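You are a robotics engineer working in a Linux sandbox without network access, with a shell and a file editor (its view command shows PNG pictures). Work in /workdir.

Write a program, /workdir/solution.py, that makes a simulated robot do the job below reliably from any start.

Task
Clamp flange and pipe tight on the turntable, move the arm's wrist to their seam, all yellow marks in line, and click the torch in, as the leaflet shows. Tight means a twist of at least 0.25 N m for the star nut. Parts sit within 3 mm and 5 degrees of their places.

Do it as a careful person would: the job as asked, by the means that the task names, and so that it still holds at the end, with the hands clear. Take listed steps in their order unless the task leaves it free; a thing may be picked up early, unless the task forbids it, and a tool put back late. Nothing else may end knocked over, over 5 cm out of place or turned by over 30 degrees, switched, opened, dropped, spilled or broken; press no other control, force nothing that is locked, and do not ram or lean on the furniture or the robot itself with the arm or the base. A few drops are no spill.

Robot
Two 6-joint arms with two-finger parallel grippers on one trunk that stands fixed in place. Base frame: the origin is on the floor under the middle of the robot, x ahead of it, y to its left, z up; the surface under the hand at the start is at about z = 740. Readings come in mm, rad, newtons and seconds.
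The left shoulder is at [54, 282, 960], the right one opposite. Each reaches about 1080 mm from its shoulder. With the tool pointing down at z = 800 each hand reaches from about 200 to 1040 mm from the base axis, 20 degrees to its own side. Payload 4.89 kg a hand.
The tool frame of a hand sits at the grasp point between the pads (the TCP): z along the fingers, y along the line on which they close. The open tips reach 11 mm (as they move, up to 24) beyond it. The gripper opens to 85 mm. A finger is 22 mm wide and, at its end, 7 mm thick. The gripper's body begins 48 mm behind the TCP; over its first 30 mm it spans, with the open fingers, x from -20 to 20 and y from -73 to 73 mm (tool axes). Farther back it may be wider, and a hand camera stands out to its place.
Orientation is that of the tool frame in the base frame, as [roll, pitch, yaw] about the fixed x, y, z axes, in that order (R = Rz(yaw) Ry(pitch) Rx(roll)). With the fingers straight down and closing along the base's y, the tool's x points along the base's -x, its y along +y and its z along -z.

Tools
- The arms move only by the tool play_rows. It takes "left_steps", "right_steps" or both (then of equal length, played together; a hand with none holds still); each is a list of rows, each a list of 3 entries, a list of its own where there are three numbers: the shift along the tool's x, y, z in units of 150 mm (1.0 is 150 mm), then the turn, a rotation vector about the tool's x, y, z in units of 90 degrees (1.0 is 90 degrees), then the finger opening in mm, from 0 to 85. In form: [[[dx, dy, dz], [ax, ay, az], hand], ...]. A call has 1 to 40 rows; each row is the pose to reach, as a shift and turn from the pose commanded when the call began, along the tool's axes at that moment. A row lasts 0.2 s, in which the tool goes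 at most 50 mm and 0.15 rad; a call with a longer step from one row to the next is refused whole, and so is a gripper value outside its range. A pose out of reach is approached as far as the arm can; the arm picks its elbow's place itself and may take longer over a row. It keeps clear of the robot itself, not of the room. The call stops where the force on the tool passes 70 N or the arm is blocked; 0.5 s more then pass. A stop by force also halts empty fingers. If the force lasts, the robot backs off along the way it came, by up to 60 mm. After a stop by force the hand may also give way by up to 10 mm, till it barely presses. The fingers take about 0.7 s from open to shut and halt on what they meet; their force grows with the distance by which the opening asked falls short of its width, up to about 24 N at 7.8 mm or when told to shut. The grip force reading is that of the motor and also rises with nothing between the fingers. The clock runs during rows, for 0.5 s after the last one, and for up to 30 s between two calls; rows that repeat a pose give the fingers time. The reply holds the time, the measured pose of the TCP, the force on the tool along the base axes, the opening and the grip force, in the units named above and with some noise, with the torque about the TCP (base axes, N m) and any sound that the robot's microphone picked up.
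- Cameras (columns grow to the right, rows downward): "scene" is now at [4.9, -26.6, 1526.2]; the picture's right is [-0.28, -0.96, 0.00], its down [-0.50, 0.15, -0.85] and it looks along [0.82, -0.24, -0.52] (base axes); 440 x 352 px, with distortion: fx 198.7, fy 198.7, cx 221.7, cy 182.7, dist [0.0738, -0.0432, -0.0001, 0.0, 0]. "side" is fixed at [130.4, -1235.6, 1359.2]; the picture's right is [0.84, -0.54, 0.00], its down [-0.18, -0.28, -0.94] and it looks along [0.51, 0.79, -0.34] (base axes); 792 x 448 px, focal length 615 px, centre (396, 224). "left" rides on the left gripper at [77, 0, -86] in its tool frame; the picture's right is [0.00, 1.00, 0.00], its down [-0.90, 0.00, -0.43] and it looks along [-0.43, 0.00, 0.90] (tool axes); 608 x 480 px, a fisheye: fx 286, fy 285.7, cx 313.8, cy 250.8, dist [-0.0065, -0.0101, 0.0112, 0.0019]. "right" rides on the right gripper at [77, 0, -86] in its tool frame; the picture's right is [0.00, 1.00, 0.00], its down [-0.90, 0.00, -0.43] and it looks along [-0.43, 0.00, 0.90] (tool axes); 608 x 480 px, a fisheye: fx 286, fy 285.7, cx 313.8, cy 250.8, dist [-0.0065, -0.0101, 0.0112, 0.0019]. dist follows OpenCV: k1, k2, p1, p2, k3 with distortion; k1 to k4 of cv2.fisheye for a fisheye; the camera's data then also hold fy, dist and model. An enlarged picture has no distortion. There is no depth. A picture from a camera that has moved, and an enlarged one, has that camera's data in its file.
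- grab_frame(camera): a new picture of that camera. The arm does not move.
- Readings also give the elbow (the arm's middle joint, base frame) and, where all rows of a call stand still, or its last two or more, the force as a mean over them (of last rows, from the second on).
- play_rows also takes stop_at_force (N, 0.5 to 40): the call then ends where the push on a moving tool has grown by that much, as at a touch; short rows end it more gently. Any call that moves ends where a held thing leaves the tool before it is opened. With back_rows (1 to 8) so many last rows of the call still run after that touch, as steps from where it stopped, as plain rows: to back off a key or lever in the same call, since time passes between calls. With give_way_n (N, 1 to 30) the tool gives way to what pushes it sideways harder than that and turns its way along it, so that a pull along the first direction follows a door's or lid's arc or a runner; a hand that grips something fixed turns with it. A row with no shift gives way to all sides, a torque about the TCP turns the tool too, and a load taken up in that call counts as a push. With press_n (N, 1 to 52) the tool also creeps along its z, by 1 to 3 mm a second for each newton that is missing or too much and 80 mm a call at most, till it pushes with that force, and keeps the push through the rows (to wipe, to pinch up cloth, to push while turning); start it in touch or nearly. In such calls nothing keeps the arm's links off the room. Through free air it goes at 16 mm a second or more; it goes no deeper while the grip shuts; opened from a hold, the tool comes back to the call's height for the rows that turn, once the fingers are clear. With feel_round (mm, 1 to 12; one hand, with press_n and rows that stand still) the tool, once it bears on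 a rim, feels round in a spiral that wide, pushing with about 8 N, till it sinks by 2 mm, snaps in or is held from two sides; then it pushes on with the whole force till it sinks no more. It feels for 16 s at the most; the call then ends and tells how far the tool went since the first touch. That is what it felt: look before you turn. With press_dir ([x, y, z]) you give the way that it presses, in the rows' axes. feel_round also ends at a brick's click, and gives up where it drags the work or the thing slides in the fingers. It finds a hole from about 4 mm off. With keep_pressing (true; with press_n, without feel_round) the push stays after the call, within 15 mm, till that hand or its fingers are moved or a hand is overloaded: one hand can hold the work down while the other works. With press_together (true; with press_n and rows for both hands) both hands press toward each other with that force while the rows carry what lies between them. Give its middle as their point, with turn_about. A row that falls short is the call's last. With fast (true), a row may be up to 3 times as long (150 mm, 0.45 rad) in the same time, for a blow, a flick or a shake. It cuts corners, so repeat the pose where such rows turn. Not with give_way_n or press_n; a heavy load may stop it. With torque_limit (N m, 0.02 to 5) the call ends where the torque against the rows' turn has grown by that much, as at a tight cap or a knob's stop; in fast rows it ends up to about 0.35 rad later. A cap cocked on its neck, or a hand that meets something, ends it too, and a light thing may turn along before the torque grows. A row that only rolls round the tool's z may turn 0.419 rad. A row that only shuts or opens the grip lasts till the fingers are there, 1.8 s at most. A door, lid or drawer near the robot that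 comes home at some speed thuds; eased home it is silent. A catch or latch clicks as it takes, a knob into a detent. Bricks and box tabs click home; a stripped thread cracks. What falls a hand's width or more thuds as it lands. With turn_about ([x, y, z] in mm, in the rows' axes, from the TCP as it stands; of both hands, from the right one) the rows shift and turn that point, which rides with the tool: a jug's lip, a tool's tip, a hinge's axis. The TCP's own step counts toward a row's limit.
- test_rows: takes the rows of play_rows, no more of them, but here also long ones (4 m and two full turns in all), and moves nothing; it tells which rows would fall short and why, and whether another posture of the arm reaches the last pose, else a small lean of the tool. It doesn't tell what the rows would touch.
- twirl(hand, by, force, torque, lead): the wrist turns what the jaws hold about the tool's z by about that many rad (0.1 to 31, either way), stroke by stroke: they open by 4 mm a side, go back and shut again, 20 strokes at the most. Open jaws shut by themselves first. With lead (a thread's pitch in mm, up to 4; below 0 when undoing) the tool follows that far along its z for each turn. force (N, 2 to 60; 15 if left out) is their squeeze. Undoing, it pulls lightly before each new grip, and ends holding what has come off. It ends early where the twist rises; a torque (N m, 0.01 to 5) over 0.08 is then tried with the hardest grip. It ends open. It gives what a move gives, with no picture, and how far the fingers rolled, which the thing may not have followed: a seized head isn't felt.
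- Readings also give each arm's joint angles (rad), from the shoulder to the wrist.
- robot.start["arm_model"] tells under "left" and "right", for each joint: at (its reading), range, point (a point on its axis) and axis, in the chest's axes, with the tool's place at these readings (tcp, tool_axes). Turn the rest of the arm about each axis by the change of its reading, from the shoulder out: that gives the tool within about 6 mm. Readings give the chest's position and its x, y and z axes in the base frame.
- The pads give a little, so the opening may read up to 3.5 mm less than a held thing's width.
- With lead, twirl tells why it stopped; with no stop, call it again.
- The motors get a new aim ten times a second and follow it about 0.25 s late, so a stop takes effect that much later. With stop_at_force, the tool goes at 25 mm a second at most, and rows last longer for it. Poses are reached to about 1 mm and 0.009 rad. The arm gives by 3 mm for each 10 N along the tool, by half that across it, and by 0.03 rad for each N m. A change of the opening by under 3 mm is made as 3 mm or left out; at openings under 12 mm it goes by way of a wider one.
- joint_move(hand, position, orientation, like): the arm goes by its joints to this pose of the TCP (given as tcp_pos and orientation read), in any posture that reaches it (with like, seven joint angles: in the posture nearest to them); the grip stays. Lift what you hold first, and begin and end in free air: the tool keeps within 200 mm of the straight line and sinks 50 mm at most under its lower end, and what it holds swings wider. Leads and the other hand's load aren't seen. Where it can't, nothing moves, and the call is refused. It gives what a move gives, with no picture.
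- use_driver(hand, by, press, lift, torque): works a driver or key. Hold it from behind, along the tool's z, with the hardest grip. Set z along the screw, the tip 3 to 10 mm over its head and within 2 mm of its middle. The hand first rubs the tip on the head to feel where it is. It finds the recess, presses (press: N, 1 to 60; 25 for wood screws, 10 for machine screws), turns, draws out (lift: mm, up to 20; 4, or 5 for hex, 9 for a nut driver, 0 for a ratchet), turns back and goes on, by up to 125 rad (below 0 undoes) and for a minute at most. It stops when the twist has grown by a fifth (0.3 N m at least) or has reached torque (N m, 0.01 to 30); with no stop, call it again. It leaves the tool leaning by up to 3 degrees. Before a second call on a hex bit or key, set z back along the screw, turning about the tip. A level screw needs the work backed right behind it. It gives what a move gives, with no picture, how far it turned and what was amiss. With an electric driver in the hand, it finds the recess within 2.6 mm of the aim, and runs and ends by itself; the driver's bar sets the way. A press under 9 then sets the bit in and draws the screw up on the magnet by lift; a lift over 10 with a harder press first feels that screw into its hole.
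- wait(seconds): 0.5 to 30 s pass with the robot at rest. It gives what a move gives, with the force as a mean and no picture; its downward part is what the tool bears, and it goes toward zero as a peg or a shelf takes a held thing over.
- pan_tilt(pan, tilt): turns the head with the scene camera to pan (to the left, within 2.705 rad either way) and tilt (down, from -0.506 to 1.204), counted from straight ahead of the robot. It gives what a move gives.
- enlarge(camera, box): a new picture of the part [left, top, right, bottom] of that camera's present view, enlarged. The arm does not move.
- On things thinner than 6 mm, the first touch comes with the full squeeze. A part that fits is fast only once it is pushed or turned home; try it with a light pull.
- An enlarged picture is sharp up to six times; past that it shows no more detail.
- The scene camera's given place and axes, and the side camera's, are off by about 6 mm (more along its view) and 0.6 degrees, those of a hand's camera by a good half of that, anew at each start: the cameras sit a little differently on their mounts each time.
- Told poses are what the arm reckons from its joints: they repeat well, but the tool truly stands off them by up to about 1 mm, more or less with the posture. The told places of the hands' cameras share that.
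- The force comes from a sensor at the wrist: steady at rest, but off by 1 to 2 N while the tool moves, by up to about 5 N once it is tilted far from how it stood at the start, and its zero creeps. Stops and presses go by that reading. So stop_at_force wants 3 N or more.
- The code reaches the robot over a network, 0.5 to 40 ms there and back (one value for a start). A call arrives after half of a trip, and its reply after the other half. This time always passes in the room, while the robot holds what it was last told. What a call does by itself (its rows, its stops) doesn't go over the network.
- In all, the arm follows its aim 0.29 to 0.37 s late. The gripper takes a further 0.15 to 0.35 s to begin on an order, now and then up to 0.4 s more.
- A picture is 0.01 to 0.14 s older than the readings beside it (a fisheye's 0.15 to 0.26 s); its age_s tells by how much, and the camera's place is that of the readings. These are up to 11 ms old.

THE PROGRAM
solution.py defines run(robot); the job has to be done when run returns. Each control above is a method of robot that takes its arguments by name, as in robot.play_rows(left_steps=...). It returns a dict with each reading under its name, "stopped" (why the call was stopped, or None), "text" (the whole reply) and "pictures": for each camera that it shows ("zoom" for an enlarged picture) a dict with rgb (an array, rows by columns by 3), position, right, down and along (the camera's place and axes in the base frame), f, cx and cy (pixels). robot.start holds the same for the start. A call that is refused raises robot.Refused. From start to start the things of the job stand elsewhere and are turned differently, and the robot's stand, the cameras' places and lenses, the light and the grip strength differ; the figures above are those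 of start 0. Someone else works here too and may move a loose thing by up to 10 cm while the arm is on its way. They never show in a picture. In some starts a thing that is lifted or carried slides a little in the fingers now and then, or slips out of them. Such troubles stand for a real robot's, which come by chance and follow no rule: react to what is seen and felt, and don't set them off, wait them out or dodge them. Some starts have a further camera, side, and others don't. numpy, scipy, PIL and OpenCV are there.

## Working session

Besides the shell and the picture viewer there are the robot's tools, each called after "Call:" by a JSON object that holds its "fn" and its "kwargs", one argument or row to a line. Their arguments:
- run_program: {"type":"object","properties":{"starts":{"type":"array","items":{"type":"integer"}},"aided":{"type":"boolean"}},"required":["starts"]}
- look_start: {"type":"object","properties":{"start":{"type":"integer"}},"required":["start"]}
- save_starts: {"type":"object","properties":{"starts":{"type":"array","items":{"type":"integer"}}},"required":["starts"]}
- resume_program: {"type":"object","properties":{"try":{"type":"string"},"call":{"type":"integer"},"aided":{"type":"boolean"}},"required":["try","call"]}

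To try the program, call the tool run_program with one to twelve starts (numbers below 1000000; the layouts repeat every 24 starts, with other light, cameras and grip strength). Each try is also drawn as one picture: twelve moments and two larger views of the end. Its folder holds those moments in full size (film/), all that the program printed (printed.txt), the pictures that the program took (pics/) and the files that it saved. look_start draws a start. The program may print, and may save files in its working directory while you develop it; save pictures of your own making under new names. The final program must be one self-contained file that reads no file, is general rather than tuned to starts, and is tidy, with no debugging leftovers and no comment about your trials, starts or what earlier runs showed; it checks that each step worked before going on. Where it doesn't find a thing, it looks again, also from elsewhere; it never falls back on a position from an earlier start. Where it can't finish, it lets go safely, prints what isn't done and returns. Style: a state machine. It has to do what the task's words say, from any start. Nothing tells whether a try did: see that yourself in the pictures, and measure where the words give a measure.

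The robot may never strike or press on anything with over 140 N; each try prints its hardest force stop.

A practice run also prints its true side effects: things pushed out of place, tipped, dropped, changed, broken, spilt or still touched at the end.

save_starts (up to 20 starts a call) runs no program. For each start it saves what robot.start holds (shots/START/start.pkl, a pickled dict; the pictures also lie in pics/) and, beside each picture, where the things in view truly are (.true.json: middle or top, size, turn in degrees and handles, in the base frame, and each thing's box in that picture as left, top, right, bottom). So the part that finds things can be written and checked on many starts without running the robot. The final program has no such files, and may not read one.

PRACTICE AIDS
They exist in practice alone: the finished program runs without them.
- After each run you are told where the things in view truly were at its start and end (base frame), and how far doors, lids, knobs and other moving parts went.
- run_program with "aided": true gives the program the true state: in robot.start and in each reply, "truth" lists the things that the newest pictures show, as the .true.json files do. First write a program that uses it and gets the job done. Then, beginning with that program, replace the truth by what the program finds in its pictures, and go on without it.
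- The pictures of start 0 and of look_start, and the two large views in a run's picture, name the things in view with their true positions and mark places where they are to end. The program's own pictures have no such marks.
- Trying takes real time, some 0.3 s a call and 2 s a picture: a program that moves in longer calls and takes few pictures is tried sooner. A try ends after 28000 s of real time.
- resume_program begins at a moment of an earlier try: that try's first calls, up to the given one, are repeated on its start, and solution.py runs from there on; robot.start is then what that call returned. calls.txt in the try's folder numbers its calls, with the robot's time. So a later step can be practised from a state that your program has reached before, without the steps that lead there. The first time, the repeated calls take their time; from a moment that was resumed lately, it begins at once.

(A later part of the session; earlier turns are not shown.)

Call:
{"fn": "run_program", "kwargs": {
  "starts": [168,169,170,171,172,173,174,175,176,177,178,179]
}}

```text
start 168: the program ran to its end; ended at 599 s after 231 calls; force stops 0; side effects: none; picture: runs/041_start168/film.png
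truly, at the start (base frame, mm): copper mandrel middle [706.0, -52.0, 758.0], turned -99.0 degrees; steel flange middle [851.0, 43.0, 746.0], turned 94.0 degrees; pipe stub middle [718.0, 58.0, 765.0], turned -52.0 degrees; brass clamp washer middle [983.0, 39.0, 745.0], turned -174.0 degrees; star nut middle [796.0, 250.0, 755.0], turned -110.0 degrees; teaching torch middle [893.0, -489.0, 756.0], turned -45.0 degrees; forearm middle [788.0, -352.0, 910.0], turned to 45.0 degrees (shut 15.0, open 120.0); wrist middle [743.0, -412.0, 901.0], turned to 0.0 degrees (shut 0.0, open 60.0); upper arm middle [856.0, -340.0, 945.0], turned to 90.0 degrees (shut -15.0, open 105.0)
truly, at the end (base frame, mm): copper mandrel middle [820.0, -130.0, 825.0], turned -101.0 degrees; steel flange middle [820.0, -130.0, 821.0], turned 87.0 degrees; pipe stub middle [820.0, -130.0, 852.0], turned -71.0 degrees; brass clamp washer middle [820.0, -130.0, 882.0], turned 166.0 degrees; star nut middle [820.0, -130.0, 902.0], turned 61.0 degrees; teaching torch middle [820.0, -218.0, 897.0], turned -84.0 degrees
truly, parts that move: forearm turns from 15 (shut) to 120 (open) degrees: 45 at the start, 44.6 to 90.2 on the way, 90.2 at the end; wrist turns from 0 (shut) to 60 (open) degrees: 0 at the start, 0 to 45.9 on the way, 45.4 at the end; upper arm turns from -15 (shut) to 105 (open) degrees: 90 at the start, -0.3 to 90.1 on the way, -0.1 at the end

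start 169: the program ran to its end; ended at 568 s after 218 calls; force stops 0; side effects: none; picture: runs/041_start169/film.png
truly, at the start (base frame, mm): copper mandrel middle [844.0, 55.0, 758.0], turned 43.0 degrees; steel flange middle [728.0, 75.0, 746.0], turned 124.0 degrees; pipe stub middle [939.0, 47.0, 765.0], turned 107.0 degrees; brass clamp washer middle [722.0, 191.0, 745.0], turned 83.0 degrees; star nut middle [872.0, 166.0, 755.0], turned -170.0 degrees; teaching torch middle [908.0, -583.0, 756.0], turned -143.0 degrees; forearm middle [788.0, -352.0, 910.0], turned to 45.0 degrees (shut 15.0, open 120.0); wrist middle [743.0, -412.0, 901.0], turned to 0.0 degrees (shut 0.0, open 60.0); upper arm middle [856.0, -340.0, 945.0], turned to 90.0 degrees (shut -15.0, open 105.0)
truly, at the end (base frame, mm): copper mandrel middle [820.0, -130.0, 825.0], turned 38.0 degrees; steel flange middle [820.0, -130.0, 821.0], turned 106.0 degrees; pipe stub middle [820.0, -130.0, 852.0], turned 58.0 degrees; brass clamp washer middle [820.0, -130.0, 882.0], turned 63.0 degrees; star nut middle [820.0, -130.0, 902.0], turned 140.0 degrees; teaching torch middle [820.0, -217.0, 897.0], turned 143.0 degrees
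truly, parts that move: forearm turns from 15 (shut) to 120 (open) degrees: 45 at the start, 44.7 to 90.6 on the way, 90.2 at the end; wrist turns from 0 (shut) to 60 (open) degrees: 0 at the start, 0 to 45.5 on the way, 45.4 at the end; upper arm turns from -15 (shut) to 105 (open) degrees: 90 at the start, -0.4 to 90 on the way, -0.2 at the end

start 170: the program ran to its end; ended at 595 s after 233 calls; force stops 0; side effects: none; picture: runs/041_start170/film.png
truly, at the start (base frame, mm): copper mandrel middle [736.0, 141.0, 758.0], turned 162.0 degrees; steel flange middle [679.0, -191.0, 746.0], turned 37.0 degrees; pipe stub middle [907.0, 12.0, 765.0], turned 82.0 degrees; brass clamp washer middle [696.0, -28.0, 745.0], turned -7.0 degrees; star nut middle [750.0, 52.0, 755.0], turned 103.0 degrees; teaching torch middle [822.0, -486.0, 756.0], turned -158.0 degrees; forearm middle [788.0, -352.0, 910.0], turned to 45.0 degrees (shut 15.0, open 120.0); wrist middle [743.0, -412.0, 901.0], turned to 0.0 degrees (shut 0.0, open 60.0); upper arm middle [856.0, -340.0, 945.0], turned to 90.0 degrees (shut -15.0, open 105.0)
truly, at the end (base frame, mm): copper mandrel middle [820.0, -130.0, 825.0], turned 145.0 degrees; steel flange middle [820.0, -130.0, 821.0], turned 32.0 degrees; pipe stub middle [820.0, -130.0, 852.0], turned 77.0 degrees; brass clamp washer middle [820.0, -130.0, 882.0], turned -12.0 degrees; star nut middle [820.0, -130.0, 902.0], turned 48.0 degrees; teaching torch middle [820.0, -217.0, 897.0], turned -168.0 degrees
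truly, parts that move: forearm turns from 15 (shut) to 120 (open) degrees: 45 at the start, 44.4 to 90.6 on the way, 90.2 at the end; wrist turns from 0 (shut) to 60 (open) degrees: 0 at the start, 0 to 45.7 on the way, 45.4 at the end; upper arm turns from -15 (shut) to 105 (open) degrees: 90 at the start, -0.5 to 90.2 on the way, -0.2 at the end
Trouble: the torch slipped out

start 171: the program ran to its end; ended at 549 s after 217 calls; force stops 0; side effects: none; picture: runs/041_start171/film.png
truly, at the start (base frame, mm): copper mandrel middle [682.0, -50.0, 758.0], turned 112.0 degrees; steel flange middle [863.0, -20.0, 746.0], turned -2.0 degrees; pipe stub middle [810.0, 99.0, 765.0], turned 31.0 degrees; brass clamp washer middle [674.0, -263.0, 745.0], turned -90.0 degrees; star nut middle [679.0, 38.0, 755.0], turned -146.0 degrees; teaching torch middle [861.0, -600.0, 754.0], turned 129.0 degrees; forearm middle [788.0, -452.0, 910.0], turned to 45.0 degrees (shut 15.0, open 120.0); wrist middle [743.0, -512.0, 901.0], turned to 0.0 degrees (shut 0.0, open 60.0); upper arm middle [855.0, -440.0, 945.0], turned to 90.0 degrees (shut -15.0, open 105.0)
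truly, at the end (base frame, mm): copper mandrel middle [820.0, -230.0, 825.0], turned 99.0 degrees; steel flange middle [819.0, -230.0, 821.0], turned -16.0 degrees; pipe stub middle [819.0, -230.0, 852.0], turned 2.0 degrees; brass clamp washer middle [820.0, -230.0, 882.0], turned -90.0 degrees; star nut middle [820.0, -230.0, 902.0], turned 164.0 degrees; teaching torch middle [820.0, -318.0, 897.0], turned 135.0 degrees; wrist middle [829.0, -328.0, 893.0], turned to 45.3 degrees (shut 0.0, open 60.0)
truly, parts that move: forearm turns from 15 (shut) to 120 (open) degrees: 45 at the start, 44.4 to 90.3 on the way, 90.3 at the end; wrist turns from 0 (shut) to 60 (open) degrees: 0 at the start, 0 to 45.6 on the way, 45.3 at the end; upper arm turns from -15 (shut) to 105 (open) degrees: 90 at the start, -0.3 to 90.3 on the way, -0.1 at the end

start 172: the program ran to its end; ended at 571 s after 224 calls; force stops 0; side effects: none; picture: runs/041_start172/film.png
truly, at the start (base frame, mm): copper mandrel middle [753.0, 144.0, 758.0], turned 108.0 degrees; steel flange middle [715.0, -36.0, 746.0], turned -85.0 degrees; pipe stub middle [884.0, 116.0, 765.0], turned -170.0 degrees; brass clamp washer middle [786.0, 217.0, 745.0], turned 154.0 degrees; star nut middle [751.0, 35.0, 755.0], turned 14.0 degrees; teaching torch middle [777.0, -596.0, 756.0], turned -115.0 degrees; wrist middle [793.0, -362.0, 901.0], turned to 0.0 degrees (shut 0.0, open 60.0); forearm middle [838.0, -302.0, 910.0], turned to 45.0 degrees (shut 15.0, open 120.0); upper arm middle [906.0, -290.0, 945.0], turned to 90.0 degrees (shut -15.0, open 105.0)
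truly, at the end (base frame, mm): copper mandrel middle [870.0, -80.0, 825.0], turned 84.0 degrees; steel flange middle [870.0, -80.0, 821.0], turned -91.0 degrees; pipe stub middle [870.0, -80.0, 852.0], turned -175.0 degrees; brass clamp washer middle [870.0, -80.0, 882.0], turned 134.0 degrees; star nut middle [870.0, -80.0, 902.0], turned -38.0 degrees; teaching torch middle [871.0, -167.0, 897.0], turned 150.0 degrees
truly, parts that move: wrist turns from 0 (shut) to 60 (open) degrees: 0 at the start, 0 to 45.5 on the way, 45.4 at the end; forearm turns from 15 (shut) to 120 (open) degrees: 45 at the start, 44.4 to 90.3 on the way, 90.1 at the end; upper arm turns from -15 (shut) to 105 (open) degrees: 90 at the start, -0.5 to 90.2 on the way, -0.3 at the end
Trouble: the fingers didn't close on the washer

start 173: the program ran to its end; ended at 533 s after 205 calls; force stops 0; side effects: none; picture: runs/041_start173/film.png
truly, at the start (base frame, mm): copper mandrel middle [838.0, -34.0, 758.0], turned -101.0 degrees; steel flange middle [783.0, 75.0, 746.0], turned -12.0 degrees; pipe stub middle [701.0, 83.0, 765.0], turned 128.0 degrees; brass clamp washer middle [875.0, 37.0, 745.0], turned -107.0 degrees; star nut middle [731.0, -68.0, 755.0], turned -116.0 degrees; teaching torch middle [903.0, -629.0, 756.0], turned -117.0 degrees; forearm middle [788.0, -402.0, 910.0], turned to 45.0 degrees (shut 15.0, open 120.0); wrist middle [743.0, -462.0, 901.0], turned to 0.0 degrees (shut 0.0, open 60.0); upper arm middle [856.0, -390.0, 945.0], turned to 90.0 degrees (shut -15.0, open 105.0)
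truly, at the end (base frame, mm): copper mandrel middle [820.0, -180.0, 825.0], turned -105.0 degrees; steel flange middle [820.0, -180.0, 821.0], turned -18.0 degrees; pipe stub middle [820.0, -180.0, 852.0], turned 108.0 degrees; brass clamp washer middle [820.0, -180.0, 882.0], turned -113.0 degrees; star nut middle [820.0, -180.0, 902.0], turned -144.0 degrees; teaching torch middle [820.0, -268.0, 897.0], turned 147.0 degrees; wrist middle [829.0, -278.0, 893.0], turned to 45.4 degrees (shut 0.0, open 60.0)
truly, parts that move: forearm turns from 15 (shut) to 120 (open) degrees: 45 at the start, 44.8 to 91.4 on the way, 90.2 at the end; wrist turns from 0 (shut) to 60 (open) degrees: 0 at the start, 0 to 45.6 on the way, 45.4 at the end; upper arm turns from -15 (shut) to 105 (open) degrees: 90 at the start, -0.4 to 90.3 on the way, -0.2 at the end

start 174: the program ran to its end; ended at 560 s after 220 calls; force stops 0; side effects: none; picture: runs/041_start174/film.png
truly, at the start (base frame, mm): copper mandrel middle [855.0, 89.0, 758.0], turned -64.0 degrees; steel flange middle [675.0, -139.0, 746.0], turned -159.0 degrees; pipe stub middle [662.0, 218.0, 765.0], turned -118.0 degrees; brass clamp washer middle [837.0, 190.0, 745.0], turned 149.0 degrees; star nut middle [691.0, 4.0, 755.0], turned 166.0 degrees; teaching torch middle [1042.0, -404.0, 756.0], turned -7.0 degrees; wrist middle [743.0, -362.0, 901.0], turned to 0.0 degrees (shut 0.0, open 60.0); forearm middle [788.0, -302.0, 910.0], turned to 45.0 degrees (shut 15.0, open 120.0); upper arm middle [856.0, -290.0, 945.0], turned to 90.0 degrees (shut -15.0, open 105.0)
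truly, at the end (base frame, mm): copper mandrel middle [820.0, -80.0, 825.0], turned -65.0 degrees; steel flange middle [820.0, -80.0, 821.0], turned -161.0 degrees; pipe stub middle [820.0, -80.0, 852.0], turned -137.0 degrees; brass clamp washer middle [820.0, -80.0, 882.0], turned 130.0 degrees; star nut middle [820.0, -80.0, 902.0], turned 136.0 degrees; teaching torch middle [821.0, -167.0, 897.0], turned 159.0 degrees
truly, parts that move: wrist turns from 0 (shut) to 60 (open) degrees: 0 at the start, 0 to 45.5 on the way, 45.4 at the end; forearm turns from 15 (shut) to 120 (open) degrees: 45 at the start, 44.7 to 90.7 on the way, 90.2 at the end; upper arm turns from -15 (shut) to 105 (open) degrees: 90 at the start, -0.6 to 90.3 on the way, -0.3 at the end

start 175: the program ran to its end; ended at 581 s after 228 calls; force stops 0; side effects: none; picture: runs/041_start175/film.png
truly, at the start (base frame, mm): copper mandrel middle [853.0, 97.0, 758.0], turned -42.0 degrees; steel flange middle [671.0, -36.0, 746.0], turned 93.0 degrees; pipe stub middle [813.0, 237.0, 765.0], turned -88.0 degrees; brass clamp washer middle [693.0, -197.0, 745.0], turned -74.0 degrees; star nut middle [682.0, 43.0, 755.0], turned 95.0 degrees; teaching torch middle [906.0, -453.0, 756.0], turned -113.0 degrees; wrist middle [743.0, -362.0, 901.0], turned to 0.0 degrees (shut 0.0, open 60.0); forearm middle [788.0, -302.0, 910.0], turned to 45.0 degrees (shut 15.0, open 120.0); upper arm middle [856.0, -290.0, 945.0], turned to 90.0 degrees (shut -15.0, open 105.0)
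truly, at the end (base frame, mm): copper mandrel middle [820.0, -80.0, 825.0], turned -47.0 degrees; steel flange middle [820.0, -80.0, 821.0], turned 82.0 degrees; pipe stub middle [819.0, -81.0, 852.0], turned -112.0 degrees; brass clamp washer middle [820.0, -80.0, 882.0], turned -79.0 degrees; star nut middle [820.0, -80.0, 902.0], turned 62.0 degrees; teaching torch middle [821.0, -167.0, 897.0], turned 137.0 degrees
truly, parts that move: wrist turns from 0 (shut) to 60 (open) degrees: 0 at the start, 0 to 45.5 on the way, 45.4 at the end; forearm turns from 15 (shut) to 120 (open) degrees: 45 at the start, 44.4 to 90.5 on the way, 90.1 at the end; upper arm turns from -15 (shut) to 105 (open) degrees: 90 at the start, -1 to 90.2 on the way, -0.3 at the end
Trouble: the mandrel slipped out

start 176: the program ran to its end; ended at 634 s after 267 calls; force stops 0; side effects: none; picture: runs/041_start176/film.png
truly, at the start (base frame, mm): copper mandrel middle [832.0, 105.0, 758.0], turned 34.0 degrees; steel flange middle [836.0, 190.0, 746.0], turned -86.0 degrees; pipe stub middle [925.0, 173.0, 765.0], turned 66.0 degrees; brass clamp washer middle [740.0, -22.0, 745.0], turned -12.0 degrees; star nut middle [965.0, 256.0, 755.0], turned -66.0 degrees; teaching torch middle [857.0, -449.0, 754.0], turned -154.0 degrees; wrist middle [793.0, -312.0, 901.0], turned to 0.0 degrees (shut 0.0, open 60.0); forearm middle [838.0, -252.0, 910.0], turned to 45.0 degrees (shut 15.0, open 120.0); upper arm middle [906.0, -240.0, 945.0], turned to 90.0 degrees (shut -15.0, open 105.0)
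truly, at the end (base frame, mm): copper mandrel middle [870.0, -30.0, 825.0], turned 28.0 degrees; steel flange middle [869.0, -30.0, 821.0], turned -102.0 degrees; pipe stub middle [869.0, -30.0, 852.0], turned 56.0 degrees; brass clamp washer middle [870.0, -30.0, 882.0], turned -7.0 degrees; star nut middle [870.0, -30.0, 902.0], turned -112.0 degrees; teaching torch middle [871.0, -117.0, 897.0], turned 161.0 degrees
truly, parts that move: wrist turns from 0 (shut) to 60 (open) degrees: 0 at the start, 0 to 45.5 on the way, 45.4 at the end; forearm turns from 15 (shut) to 120 (open) degrees: 45 at the start, 44.7 to 91.3 on the way, 90.3 at the end; upper arm turns from -15 (shut) to 105 (open) degrees: 90 at the start, -0.4 to 90.5 on the way, -0.3 at the end
Trouble: the flange slipped out

start 177: the program ran to its end; ended at 700 s after 306 calls; force stops 0; side effects: none; picture: runs/041_start177/film.png
truly, at the start (base frame, mm): copper mandrel middle [847.0, 16.0, 758.0], turned -178.0 degrees; steel flange middle [687.0, -36.0, 746.0], turned 108.0 degrees; pipe stub middle [927.0, 22.0, 765.0], turned -140.0 degrees; brass clamp washer middle [910.0, 128.0, 745.0], turned -10.0 degrees; star nut middle [956.0, 220.0, 755.0], turned -24.0 degrees; teaching torch middle [801.0, -510.0, 756.0], turned 110.0 degrees; wrist middle [743.0, -412.0, 901.0], turned to 0.0 degrees (shut 0.0, open 60.0); forearm middle [788.0, -352.0, 910.0], turned to 45.0 degrees (shut 15.0, open 120.0); upper arm middle [856.0, -340.0, 945.0], turned to 90.0 degrees (shut -15.0, open 105.0)
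truly, at the end (base frame, mm): copper mandrel middle [820.0, -130.0, 825.0], turned 61.0 degrees; steel flange middle [820.0, -130.0, 821.0], turned 104.0 degrees; pipe stub middle [819.0, -130.0, 852.0], turned -145.0 degrees; brass clamp washer middle [820.0, -130.0, 882.0], turned -20.0 degrees; star nut middle [820.0, -130.0, 902.0], turned -107.0 degrees; teaching torch middle [820.0, -217.0, 897.0], turned 167.0 degrees
truly, parts that move: wrist turns from 0 (shut) to 60 (open) degrees: 0 at the start, 0 to 46.9 on the way, 45.4 at the end; forearm turns from 15 (shut) to 120 (open) degrees: 45 at the start, 44.5 to 90.2 on the way, 90.1 at the end; upper arm turns from -15 (shut) to 105 (open) degrees: 90 at the start, -0.5 to 90.1 on the way, -0.2 at the end
Trouble: the mandrel slipped out
Trouble: the star nut slipped out

start 178: the program ran to its end; ended at 608 s after 234 calls; force stops 0; side effects: none; picture: runs/041_start178/film.png
truly, at the start (base frame, mm): copper mandrel middle [803.0, 180.0, 758.0], turned -149.0 degrees; steel flange middle [679.0, -217.0, 746.0], turned 27.0 degrees; pipe stub middle [687.0, 15.0, 765.0], turned -1.0 degrees; brass clamp washer middle [663.0, 129.0, 745.0], turned -106.0 degrees; star nut middle [989.0, 139.0, 755.0], turned 39.0 degrees; teaching torch middle [865.0, -473.0, 756.0], turned 29.0 degrees; forearm middle [788.0, -352.0, 910.0], turned to 45.0 degrees (shut 15.0, open 120.0); wrist middle [743.0, -412.0, 901.0], turned to 0.0 degrees (shut 0.0, open 60.0); upper arm middle [856.0, -340.0, 945.0], turned to 90.0 degrees (shut -15.0, open 105.0)
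truly, at the end (base frame, mm): copper mandrel middle [820.0, -130.0, 825.0], turned -169.0 degrees; steel flange middle [820.0, -130.0, 821.0], turned 20.0 degrees; pipe stub middle [820.0, -130.0, 852.0], turned -6.0 degrees; brass clamp washer middle [820.0, -130.0, 882.0], turned -129.0 degrees; star nut middle [820.0, -130.0, 902.0], turned -19.0 degrees; teaching torch middle [820.0, -218.0, 897.0], turned 135.0 degrees
truly, parts that move: forearm turns from 15 (shut) to 120 (open) degrees: 45 at the start, 44.5 to 90.5 on the way, 90.3 at the end; wrist turns from 0 (shut) to 60 (open) degrees: 0 at the start, 0 to 45.5 on the way, 45.4 at the end; upper arm turns from -15 (shut) to 105 (open) degrees: 90 at the start, -0.3 to 90.2 on the way, -0.1 at the end
Trouble: the torch slipped out

start 179: the program ran to its end; ended at 573 s after 227 calls; force stops 0; side effects: none; picture: runs/041_start179/film.png
truly, at the start (base frame, mm): copper mandrel middle [654.0, -19.0, 758.0], turned -2.0 degrees; steel flange middle [715.0, -121.0, 746.0], turned -150.0 degrees; pipe stub middle [929.0, -11.0, 765.0], turned 58.0 degrees; brass clamp washer middle [848.0, 77.0, 745.0], turned -144.0 degrees; star nut middle [730.0, 140.0, 755.0], turned -137.0 degrees; teaching torch middle [782.0, -682.0, 756.0], turned -162.0 degrees; wrist middle [743.0, -412.0, 901.0], turned to 0.0 degrees (shut 0.0, open 60.0); forearm middle [788.0, -352.0, 910.0], turned to 45.0 degrees (shut 15.0, open 120.0); upper arm middle [856.0, -340.0, 945.0], turned to 90.0 degrees (shut -15.0, open 105.0)
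truly, at the end (base frame, mm): copper mandrel middle [820.0, -130.0, 825.0], turned -16.0 degrees; steel flange middle [820.0, -130.0, 821.0], turned -158.0 degrees; pipe stub middle [820.0, -130.0, 852.0], turned 53.0 degrees; brass clamp washer middle [820.0, -130.0, 882.0], turned -149.0 degrees; star nut middle [820.0, -130.0, 902.0], turned 173.0 degrees; teaching torch middle [820.0, -217.0, 897.0], turned 139.0 degrees
truly, parts that move: wrist turns from 0 (shut) to 60 (open) degrees: 0 at the start, 0 to 45.5 on the way, 45.4 at the end; forearm turns from 15 (shut) to 120 (open) degrees: 45 at the start, 44.5 to 91.2 on the way, 90.1 at the end; upper arm turns from -15 (shut) to 105 (open) degrees: 90 at the start, -0.5 to 90.1 on the way, -0.2 at the end
Trouble: the torch slipped out
```

Call:
{"fn": "run_program", "kwargs": {
  "starts": [180,181,182,183,184,185,186,187,188,189,190,191]
}}

```text
start 180: the program ran to its end; ended at 587 s after 238 calls; force stops 0; side effects: none; picture: runs/042_start180/film.png
truly, at the start (base frame, mm): copper mandrel middle [713.0, -50.0, 758.0], turned -82.0 degrees; steel flange middle [837.0, -97.0, 746.0], turned -119.0 degrees; pipe stub middle [659.0, -267.0, 765.0], turned -170.0 degrees; brass clamp washer middle [689.0, 37.0, 745.0], turned -82.0 degrees; star nut middle [915.0, 114.0, 755.0], turned 130.0 degrees; teaching torch middle [752.0, -740.0, 756.0], turned 72.0 degrees; forearm middle [788.0, -452.0, 910.0], turned to 45.0 degrees (shut 15.0, open 120.0); wrist middle [743.0, -512.0, 901.0], turned to 0.0 degrees (shut 0.0, open 60.0); upper arm middle [855.0, -440.0, 945.0], turned to 90.0 degrees (shut -15.0, open 105.0)
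truly, at the end (base frame, mm): copper mandrel middle [820.0, -230.0, 825.0], turned -98.0 degrees; steel flange middle [820.0, -230.0, 821.0], turned 90.0 degrees; pipe stub middle [819.0, -230.0, 852.0], turned -169.0 degrees; brass clamp washer middle [820.0, -230.0, 882.0], turned -112.0 degrees; star nut middle [820.0, -230.0, 902.0], turned 72.0 degrees; teaching torch middle [820.0, -318.0, 897.0], turned 151.0 degrees; wrist middle [828.0, -328.0, 893.0], turned to 45.3 degrees (shut 0.0, open 60.0)
truly, parts that move: forearm turns from 15 (shut) to 120 (open) degrees: 45 at the start, 44.6 to 90.4 on the way, 90.3 at the end; wrist turns from 0 (shut) to 60 (open) degrees: 0 at the start, 0 to 46.2 on the way, 45.3 at the end; upper arm turns from -15 (shut) to 105 (open) degrees: 90 at the start, -0.4 to 90.2 on the way, -0.1 at the end
Trouble: the flange slipped out

start 181: the program ran to its end; ended at 600 s after 235 calls; force stops 0; side effects: none; picture: runs/042_start181/film.png
truly, at the start (base frame, mm): copper mandrel middle [747.0, 86.0, 758.0], turned 79.0 degrees; steel flange middle [684.0, -47.0, 746.0], turned 135.0 degrees; pipe stub middle [947.0, 198.0, 765.0], turned 121.0 degrees; brass clamp washer middle [901.0, 71.0, 745.0], turned -89.0 degrees; star nut middle [866.0, 153.0, 755.0], turned 3.0 degrees; teaching torch middle [1032.0, -304.0, 756.0], turned 94.0 degrees; forearm middle [788.0, -302.0, 910.0], turned to 45.0 degrees (shut 15.0, open 120.0); wrist middle [743.0, -362.0, 901.0], turned to 0.0 degrees (shut 0.0, open 60.0); upper arm middle [856.0, -290.0, 945.0], turned to 90.0 degrees (shut -15.0, open 105.0)
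truly, at the end (base frame, mm): copper mandrel middle [820.0, -80.0, 825.0], turned 67.0 degrees; steel flange middle [820.0, -80.0, 821.0], turned 132.0 degrees; pipe stub middle [820.0, -80.0, 852.0], turned 72.0 degrees; brass clamp washer middle [820.0, -80.0, 882.0], turned -110.0 degrees; star nut middle [820.0, -80.0, 902.0], turned -38.0 degrees; teaching torch middle [820.0, -167.0, 897.0], turned 137.0 degrees
truly, parts that move: forearm turns from 15 (shut) to 120 (open) degrees: 45 at the start, 44.1 to 90.6 on the way, 90.2 at the end; wrist turns from 0 (shut) to 60 (open) degrees: 0 at the start, 0 to 45.9 on the way, 45.4 at the end; upper arm turns from -15 (shut) to 105 (open) degrees: 90 at the start, -0.7 to 90.2 on the way, -0.2 at the end

start 182: the program ran to its end; ended at 555 s after 220 calls; force stops 0; side effects: none; picture: runs/042_start182/film.png
truly, at the start (base frame, mm): copper mandrel middle [682.0, 34.0, 758.0], turned 18.0 degrees; steel flange middle [856.0, 174.0, 746.0], turned -104.0 degrees; pipe stub middle [810.0, 287.0, 765.0], turned -126.0 degrees; brass clamp washer middle [796.0, 36.0, 745.0], turned -122.0 degrees; star nut middle [673.0, -77.0, 755.0], turned 17.0 degrees; teaching torch middle [778.0, -494.0, 756.0], turned -118.0 degrees; forearm middle [788.0, -352.0, 910.0], turned to 45.0 degrees (shut 15.0, open 120.0); wrist middle [743.0, -412.0, 901.0], turned to 0.0 degrees (shut 0.0, open 60.0); upper arm middle [856.0, -340.0, 945.0], turned to 90.0 degrees (shut -15.0, open 105.0)
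truly, at the end (base frame, mm): copper mandrel middle [820.0, -130.0, 825.0], turned -5.0 degrees; steel flange middle [820.0, -130.0, 821.0], turned -125.0 degrees; pipe stub middle [819.0, -130.0, 852.0], turned -146.0 degrees; brass clamp washer middle [820.0, -130.0, 882.0], turned -128.0 degrees; star nut middle [820.0, -130.0, 902.0], turned -20.0 degrees; teaching torch middle [820.0, -218.0, 897.0], turned 85.0 degrees
truly, parts that move: forearm turns from 15 (shut) to 120 (open) degrees: 45 at the start, 44.1 to 90.7 on the way, 90.3 at the end; wrist turns from 0 (shut) to 60 (open) degrees: 0 at the start, 0 to 46.2 on the way, 45.3 at the end; upper arm turns from -15 (shut) to 105 (open) degrees: 90 at the start, -0.4 to 90.2 on the way, -0.1 at the end

start 183: the program ran to its end; ended at 603 s after 246 calls; force stops 0; side effects: none; picture: runs/042_start183/film.png
truly, at the start (base frame, mm): copper mandrel middle [887.0, 233.0, 758.0], turned 88.0 degrees; steel flange middle [663.0, -19.0, 746.0], turned 101.0 degrees; pipe stub middle [977.0, 154.0, 765.0], turned -169.0 degrees; brass clamp washer middle [695.0, 176.0, 745.0], turned 95.0 degrees; star nut middle [821.0, 5.0, 755.0], turned 166.0 degrees; teaching torch middle [874.0, -625.0, 756.0], turned 141.0 degrees; forearm middle [788.0, -352.0, 910.0], turned to 45.0 degrees (shut 15.0, open 120.0); wrist middle [743.0, -412.0, 901.0], turned to 0.0 degrees (shut 0.0, open 60.0); upper arm middle [856.0, -340.0, 945.0], turned to 90.0 degrees (shut -15.0, open 105.0)
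truly, at the end (base frame, mm): copper mandrel middle [820.0, -130.0, 825.0], turned 67.0 degrees; steel flange middle [820.0, -130.0, 821.0], turned 90.0 degrees; pipe stub middle [820.0, -130.0, 852.0], turned 171.0 degrees; brass clamp washer middle [820.0, -130.0, 882.0], turned 74.0 degrees; star nut middle [820.0, -130.0, 902.0], turned 128.0 degrees; teaching torch middle [821.0, -217.0, 897.0], turned 150.0 degrees
truly, parts that move: forearm turns from 15 (shut) to 120 (open) degrees: 45 at the start, 44.7 to 90.9 on the way, 90.3 at the end; wrist turns from 0 (shut) to 60 (open) degrees: 0 at the start, 0 to 45.6 on the way, 45.4 at the end; upper arm turns from -15 (shut) to 105 (open) degrees: 90 at the start, -0.7 to 90.3 on the way, -0.3 at the end
Trouble: the washer slipped out

start 184: the program ran to its end; ended at 568 s after 231 calls; force stops 0; side effects: none; picture: runs/042_start184/film.png
truly, at the start (base frame, mm): copper mandrel middle [790.0, 172.0, 758.0], turned 42.0 degrees; steel flange middle [793.0, -1.0, 746.0], turned 31.0 degrees; pipe stub middle [718.0, 58.0, 765.0], turned 100.0 degrees; brass clamp washer middle [947.0, 62.0, 745.0], turned -9.0 degrees; star nut middle [655.0, -165.0, 755.0], turned 49.0 degrees; teaching torch middle [878.0, -500.0, 756.0], turned 54.0 degrees; forearm middle [788.0, -352.0, 910.0], turned to 45.0 degrees (shut 15.0, open 120.0); wrist middle [743.0, -412.0, 901.0], turned to 0.0 degrees (shut 0.0, open 60.0); upper arm middle [856.0, -340.0, 945.0], turned to 90.0 degrees (shut -15.0, open 105.0)
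truly, at the end (base frame, mm): copper mandrel middle [820.0, -130.0, 825.0], turned 23.0 degrees; steel flange middle [820.0, -130.0, 821.0], turned 67.0 degrees; pipe stub middle [819.0, -130.0, 852.0], turned 80.0 degrees; brass clamp washer middle [820.0, -130.0, 882.0], turned 17.0 degrees; star nut middle [820.0, -130.0, 902.0], turned 25.0 degrees; teaching torch middle [821.0, -217.0, 897.0], turned -29.0 degrees
truly, parts that move: forearm turns from 15 (shut) to 120 (open) degrees: 45 at the start, 44.8 to 90.5 on the way, 90.3 at the end; wrist turns from 0 (shut) to 60 (open) degrees: 0 at the start, 0 to 45.6 on the way, 45.4 at the end; upper arm turns from -15 (shut) to 105 (open) degrees: 90 at the start, -0.6 to 90.1 on the way, -0.3 at the end

start 185: the program ran to its end; ended at 579 s after 223 calls; force stops 0; side effects: none; picture: runs/042_start185/film.png
truly, at the start (base frame, mm): copper mandrel middle [877.0, 28.0, 758.0], turned 98.0 degrees; steel flange middle [816.0, 171.0, 746.0], turned -164.0 degrees; pipe stub middle [668.0, -207.0, 765.0], turned -103.0 degrees; brass clamp washer middle [774.0, 10.0, 745.0], turned -159.0 degrees; star nut middle [924.0, 204.0, 755.0], turned -12.0 degrees; teaching torch middle [945.0, -457.0, 756.0], turned 93.0 degrees; forearm middle [788.0, -352.0, 910.0], turned to 45.0 degrees (shut 15.0, open 120.0); wrist middle [743.0, -412.0, 901.0], turned to 0.0 degrees (shut 0.0, open 60.0); upper arm middle [856.0, -340.0, 945.0], turned to 90.0 degrees (shut -15.0, open 105.0)
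truly, at the end (base frame, mm): copper mandrel middle [820.0, -130.0, 825.0], turned 90.0 degrees; steel flange middle [820.0, -130.0, 821.0], turned 179.0 degrees; pipe stub middle [820.0, -130.0, 852.0], turned -108.0 degrees; brass clamp washer middle [820.0, -130.0, 882.0], turned -164.0 degrees; star nut middle [820.0, -130.0, 902.0], turned -80.0 degrees; teaching torch middle [820.0, -218.0, 897.0], turned -3.0 degrees
truly, parts that move: forearm turns from 15 (shut) to 120 (open) degrees: 45 at the start, 44.6 to 90.3 on the way, 90.3 at the end; wrist turns from 0 (shut) to 60 (open) degrees: 0 at the start, 0 to 45.6 on the way, 45.4 at the end; upper arm turns from -15 (shut) to 105 (open) degrees: 90 at the start, -0.4 to 90.1 on the way, -0.2 at the end

start 186: the program ran to its end; ended at 681 s after 264 calls; force stops 0; side effects: none; picture: runs/042_start186/film.png
truly, at the start (base frame, mm): copper mandrel middle [832.0, 162.0, 758.0], turned -70.0 degrees; steel flange middle [896.0, 33.0, 746.0], turned 4.0 degrees; pipe stub middle [707.0, 23.0, 765.0], turned -53.0 degrees; brass clamp washer middle [716.0, -125.0, 745.0], turned 100.0 degrees; star nut middle [921.0, 207.0, 755.0], turned -24.0 degrees; teaching torch middle [810.0, -390.0, 761.0], turned -179.0 degrees; forearm middle [788.0, -352.0, 910.0], turned to 45.0 degrees (shut 15.0, open 120.0); wrist middle [743.0, -412.0, 901.0], turned to 0.0 degrees (shut 0.0, open 60.0); upper arm middle [856.0, -340.0, 945.0], turned to 90.0 degrees (shut -15.0, open 105.0)
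truly, at the end (base frame, mm): copper mandrel middle [820.0, -130.0, 825.0], turned -93.0 degrees; steel flange middle [820.0, -130.0, 821.0], turned -1.0 degrees; pipe stub middle [820.0, -130.0, 852.0], turned -58.0 degrees; brass clamp washer middle [820.0, -130.0, 882.0], turned 95.0 degrees; star nut middle [820.0, -130.0, 902.0], turned -96.0 degrees; teaching torch middle [820.0, -218.0, 897.0], turned -36.0 degrees
truly, parts that move: forearm turns from 15 (shut) to 120 (open) degrees: 45 at the start, 44.5 to 90.5 on the way, 90.3 at the end; wrist turns from 0 (shut) to 60 (open) degrees: 0 at the start, 0 to 46.1 on the way, 45.3 at the end; upper arm turns from -15 (shut) to 105 (open) degrees: 90 at the start, -0.4 to 90.2 on the way, -0.1 at the end
Trouble: the flange slipped out
Trouble: the torch slipped out

start 187: the program ran to its end; ended at 581 s after 226 calls; force stops 0; side effects: none; picture: runs/042_start187/film.png
truly, at the start (base frame, mm): copper mandrel middle [964.0, -59.0, 758.0], turned -175.0 degrees; steel flange middle [931.0, 97.0, 746.0], turned -135.0 degrees; pipe stub middle [771.0, 150.0, 765.0], turned -25.0 degrees; brass clamp washer middle [678.0, 140.0, 745.0], turned 150.0 degrees; star nut middle [729.0, -186.0, 755.0], turned -149.0 degrees; teaching torch middle [761.0, -549.0, 756.0], turned 70.0 degrees; wrist middle [743.0, -462.0, 901.0], turned to 0.0 degrees (shut 0.0, open 60.0); forearm middle [788.0, -402.0, 910.0], turned to 45.0 degrees (shut 15.0, open 120.0); upper arm middle [856.0, -390.0, 945.0], turned to 90.0 degrees (shut -15.0, open 105.0)
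truly, at the end (base frame, mm): copper mandrel middle [820.0, -180.0, 825.0], turned 147.0 degrees; steel flange middle [820.0, -180.0, 821.0], turned -138.0 degrees; pipe stub middle [820.0, -179.0, 852.0], turned -45.0 degrees; brass clamp washer middle [820.0, -180.0, 882.0], turned 134.0 degrees; star nut middle [820.0, -180.0, 902.0], turned -166.0 degrees; teaching torch middle [820.0, -268.0, 897.0], turned 24.0 degrees; wrist middle [829.0, -278.0, 893.0], turned to 45.4 degrees (shut 0.0, open 60.0)
truly, parts that move: wrist turns from 0 (shut) to 60 (open) degrees: 0 at the start, 0 to 45.7 on the way, 45.4 at the end; forearm turns from 15 (shut) to 120 (open) degrees: 45 at the start, 44.4 to 90.3 on the way, 90.3 at the end; upper arm turns from -15 (shut) to 105 (open) degrees: 90 at the start, -0.4 to 90.1 on the way, -0.1 at the end
Trouble: the washer slipped out

start 188: the program ran to its end; ended at 693 s after 278 calls; force stops 0; side effects: none; picture: runs/042_start188/film.png
truly, at the start (base frame, mm): copper mandrel middle [756.0, 190.0, 758.0], turned 154.0 degrees; steel flange middle [964.0, 18.0, 746.0], turned -50.0 degrees; pipe stub middle [779.0, 17.0, 765.0], turned -178.0 degrees; brass clamp washer middle [963.0, 176.0, 745.0], turned -104.0 degrees; star nut middle [848.0, 7.0, 755.0], turned 176.0 degrees; teaching torch middle [929.0, -462.0, 758.0], turned -21.0 degrees; wrist middle [743.0, -412.0, 901.0], turned to 0.0 degrees (shut 0.0, open 60.0); forearm middle [788.0, -352.0, 910.0], turned to 45.0 degrees (shut 15.0, open 120.0); upper arm middle [856.0, -340.0, 945.0], turned to 90.0 degrees (shut -15.0, open 105.0)
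truly, at the end (base frame, mm): copper mandrel middle [820.0, -130.0, 825.0], turned 135.0 degrees; steel flange middle [820.0, -130.0, 821.0], turned -23.0 degrees; pipe stub middle [820.0, -129.0, 852.0], turned 177.0 degrees; brass clamp washer middle [820.0, -130.0, 882.0], turned -137.0 degrees; star nut middle [820.0, -130.0, 902.0], turned 140.0 degrees; teaching torch middle [820.0, -218.0, 897.0], turned 32.0 degrees
truly, parts that move: wrist turns from 0 (shut) to 60 (open) degrees: 0 at the start, 0 to 45.6 on the way, 45.4 at the end; forearm turns from 15 (shut) to 120 (open) degrees: 45 at the start, 44.4 to 90.2 on the way, 90.2 at the end; upper arm turns from -15 (shut) to 105 (open) degrees: 90 at the start, -0.3 to 90.4 on the way, -0 at the end
Trouble: the torch slipped out
Trouble: the torch slipped out

start 189: the program ran to its end; ended at 584 s after 230 calls; force stops 0; side effects: none; picture: runs/042_start189/film.png
truly, at the start (base frame, mm): copper mandrel middle [762.0, 76.0, 758.0], turned -133.0 degrees; steel flange middle [736.0, 211.0, 746.0], turned -66.0 degrees; pipe stub middle [896.0, -46.0, 765.0], turned -18.0 degrees; brass clamp washer middle [722.0, -127.0, 745.0], turned 5.0 degrees; star nut middle [974.0, 19.0, 755.0], turned -17.0 degrees; teaching torch middle [762.0, -561.0, 756.0], turned -122.0 degrees; forearm middle [788.0, -402.0, 910.0], turned to 45.0 degrees (shut 15.0, open 120.0); wrist middle [743.0, -462.0, 901.0], turned to 0.0 degrees (shut 0.0, open 60.0); upper arm middle [856.0, -390.0, 945.0], turned to 90.0 degrees (shut -15.0, open 105.0)
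truly, at the end (base frame, mm): copper mandrel middle [820.0, -180.0, 825.0], turned -155.0 degrees; steel flange middle [820.0, -180.0, 821.0], turned -88.0 degrees; pipe stub middle [820.0, -179.0, 852.0], turned -23.0 degrees; brass clamp washer middle [820.0, -180.0, 882.0], turned 0.0 degrees; star nut middle [820.0, -180.0, 902.0], turned -9.0 degrees; teaching torch middle [820.0, -268.0, 897.0], turned 88.0 degrees; wrist middle [829.0, -278.0, 893.0], turned to 45.4 degrees (shut 0.0, open 60.0)
truly, parts that move: forearm turns from 15 (shut) to 120 (open) degrees: 45 at the start, 44.7 to 91.1 on the way, 90.2 at the end; wrist turns from 0 (shut) to 60 (open) degrees: 0 at the start, 0 to 45.5 on the way, 45.4 at the end; upper arm turns from -15 (shut) to 105 (open) degrees: 90 at the start, -0.4 to 90.3 on the way, -0.2 at the end

start 190: the program ran to its end; ended at 543 s after 218 calls; force stops 0; side effects: none; picture: runs/042_start190/film.png
truly, at the start (base frame, mm): copper mandrel middle [670.0, -58.0, 758.0], turned 59.0 degrees; steel flange middle [663.0, 79.0, 746.0], turned 112.0 degrees; pipe stub middle [713.0, 232.0, 765.0], turned 146.0 degrees; brass clamp washer middle [804.0, 71.0, 745.0], turned 162.0 degrees; star nut middle [780.0, 226.0, 755.0], turned 71.0 degrees; teaching torch middle [761.0, -454.0, 756.0], turned -151.0 degrees; forearm middle [788.0, -352.0, 910.0], turned to 45.0 degrees (shut 15.0, open 120.0); wrist middle [743.0, -412.0, 901.0], turned to 0.0 degrees (shut 0.0, open 60.0); upper arm middle [856.0, -340.0, 945.0], turned to 90.0 degrees (shut -15.0, open 105.0)
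truly, at the end (base frame, mm): copper mandrel middle [820.0, -130.0, 825.0], turned 56.0 degrees; steel flange middle [820.0, -130.0, 821.0], turned 90.0 degrees; pipe stub middle [820.0, -130.0, 852.0], turned 126.0 degrees; brass clamp washer middle [820.0, -130.0, 882.0], turned 157.0 degrees; star nut middle [820.0, -130.0, 902.0], turned 24.0 degrees; teaching torch middle [821.0, -217.0, 897.0], turned 150.0 degrees
truly, parts that move: forearm turns from 15 (shut) to 120 (open) degrees: 45 at the start, 44.6 to 90.3 on the way, 90.2 at the end; wrist turns from 0 (shut) to 60 (open) degrees: 0 at the start, 0 to 45.6 on the way, 45.4 at the end; upper arm turns from -15 (shut) to 105 (open) degrees: 90 at the start, -0.7 to 90.1 on the way, -0.3 at the end

start 191: the program ran to its end; ended at 536 s after 208 calls; force stops 0; side effects: none; picture: runs/042_start191/film.png
truly, at the start (base frame, mm): copper mandrel middle [662.0, -44.0, 758.0], turned -78.0 degrees; steel flange middle [743.0, 28.0, 746.0], turned 71.0 degrees; pipe stub middle [817.0, 227.0, 765.0], turned -131.0 degrees; brass clamp washer middle [786.0, 163.0, 745.0], turned 102.0 degrees; star nut middle [651.0, 103.0, 755.0], turned -65.0 degrees; teaching torch middle [927.0, -559.0, 756.0], turned -113.0 degrees; forearm middle [788.0, -352.0, 910.0], turned to 45.0 degrees (shut 15.0, open 120.0); wrist middle [743.0, -412.0, 901.0], turned to 0.0 degrees (shut 0.0, open 60.0); upper arm middle [856.0, -340.0, 945.0], turned to 90.0 degrees (shut -15.0, open 105.0)
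truly, at the end (base frame, mm): copper mandrel middle [820.0, -130.0, 825.0], turned -84.0 degrees; steel flange middle [820.0, -131.0, 821.0], turned 68.0 degrees; pipe stub middle [820.0, -130.0, 852.0], turned -151.0 degrees; brass clamp washer middle [820.0, -130.0, 882.0], turned 82.0 degrees; star nut middle [820.0, -130.0, 902.0], turned -123.0 degrees; teaching torch middle [820.0, -217.0, 897.0], turned 141.0 degrees
truly, parts that move: forearm turns from 15 (shut) to 120 (open) degrees: 45 at the start, 44.9 to 91.2 on the way, 90.1 at the end; wrist turns from 0 (shut) to 60 (open) degrees: 0 at the start, 0 to 45.5 on the way, 45.4 at the end; upper arm turns from -15 (shut) to 105 (open) degrees: 90 at the start, -0.4 to 90.2 on the way, -0.1 at the end
```

View /workdir/runs/041_start177/film.png

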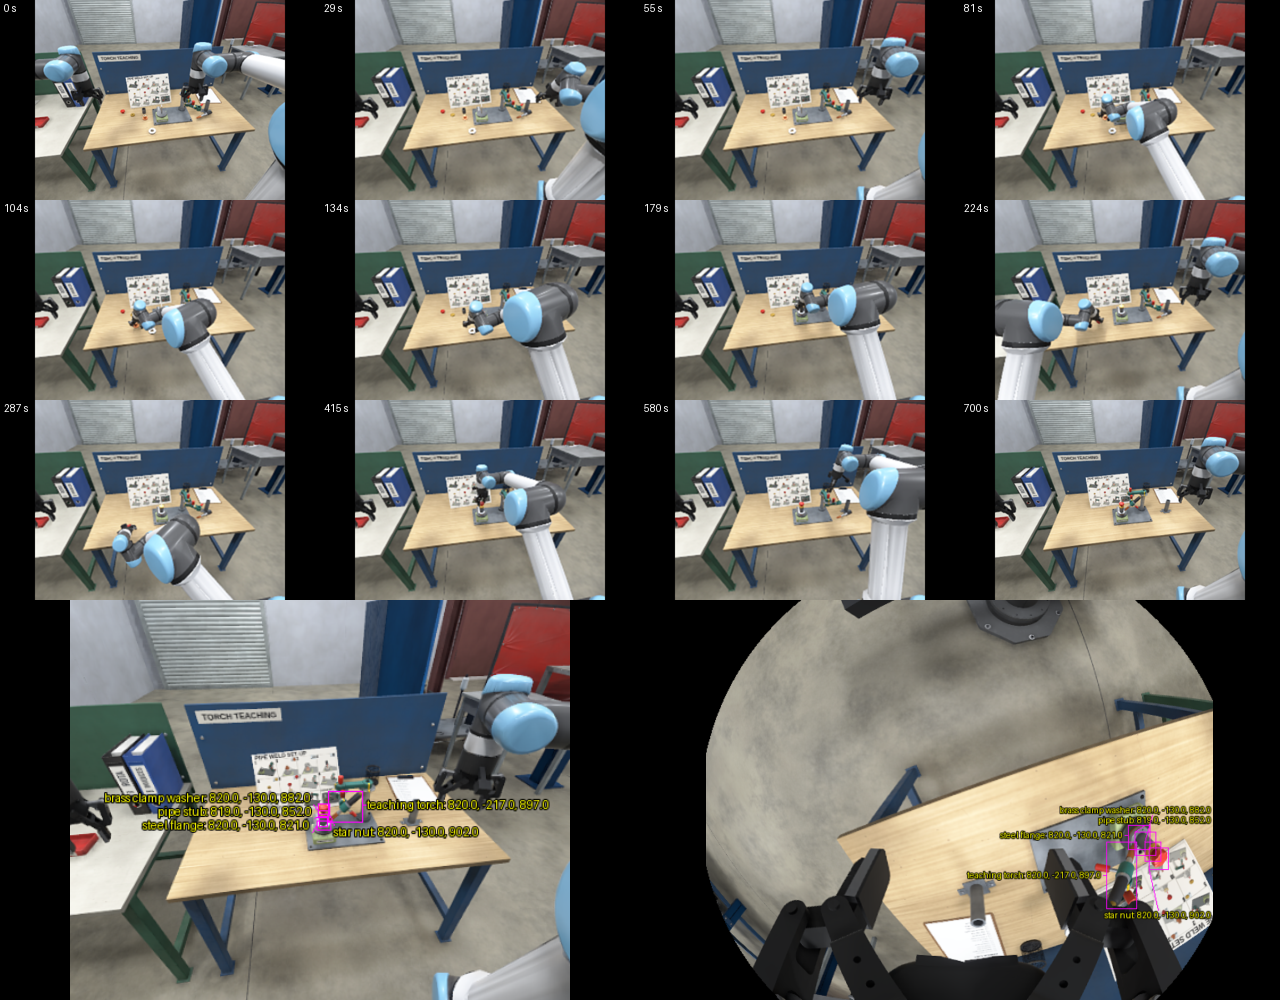

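```bash
cd /workdir && cmp solution.py bak/final_041.py && echo "solution.py == bak/final_041.py" && python -m py_compile solution.py && wc -l solution.py && grep -n "open(\|np.load\|pickle\|imwrite\|truth" solution.py; ls -d runs/04[12]_* | wc -l; ls runs/041_start177; for d in $(ls -d runs/04[12]_*); do echo "== $d"; cat $d/printed.txt | head -20; done
```

```text
solution.py == bak/final_041.py
1817 solution.py
24
calls.txt
film
film.png
pics
printed.txt
solution.py
== runs/041_start168
== runs/041_start169
== runs/041_start170
Trouble: the torch slipped out
== runs/041_start171
== runs/041_start172
Trouble: the fingers didn't close on the washer
== runs/041_start173
== runs/041_start174
== runs/041_start175
Trouble: the mandrel slipped out
== runs/041_start176
Trouble: the flange slipped out
== runs/041_start177
Trouble: the mandrel slipped out
Trouble: the star nut slipped out
== runs/041_start178
Trouble: the torch slipped out
== runs/041_start179
Trouble: the torch slipped out
== runs/042_start180
Trouble: the flange slipped out
== runs/042_start181
== runs/042_start182
== runs/042_start183
Trouble: the washer slipped out
== runs/042_start184
== runs/042_start185
== runs/042_start186
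Trouble: the flange slipped out
Trouble: the torch slipped out
== runs/042_start187
Trouble: the washer slipped out
== runs/042_start188
Trouble: the torch slipped out
Trouble: the torch slipped out
== runs/042_start189
== runs/042_start190
== runs/042_start191
```

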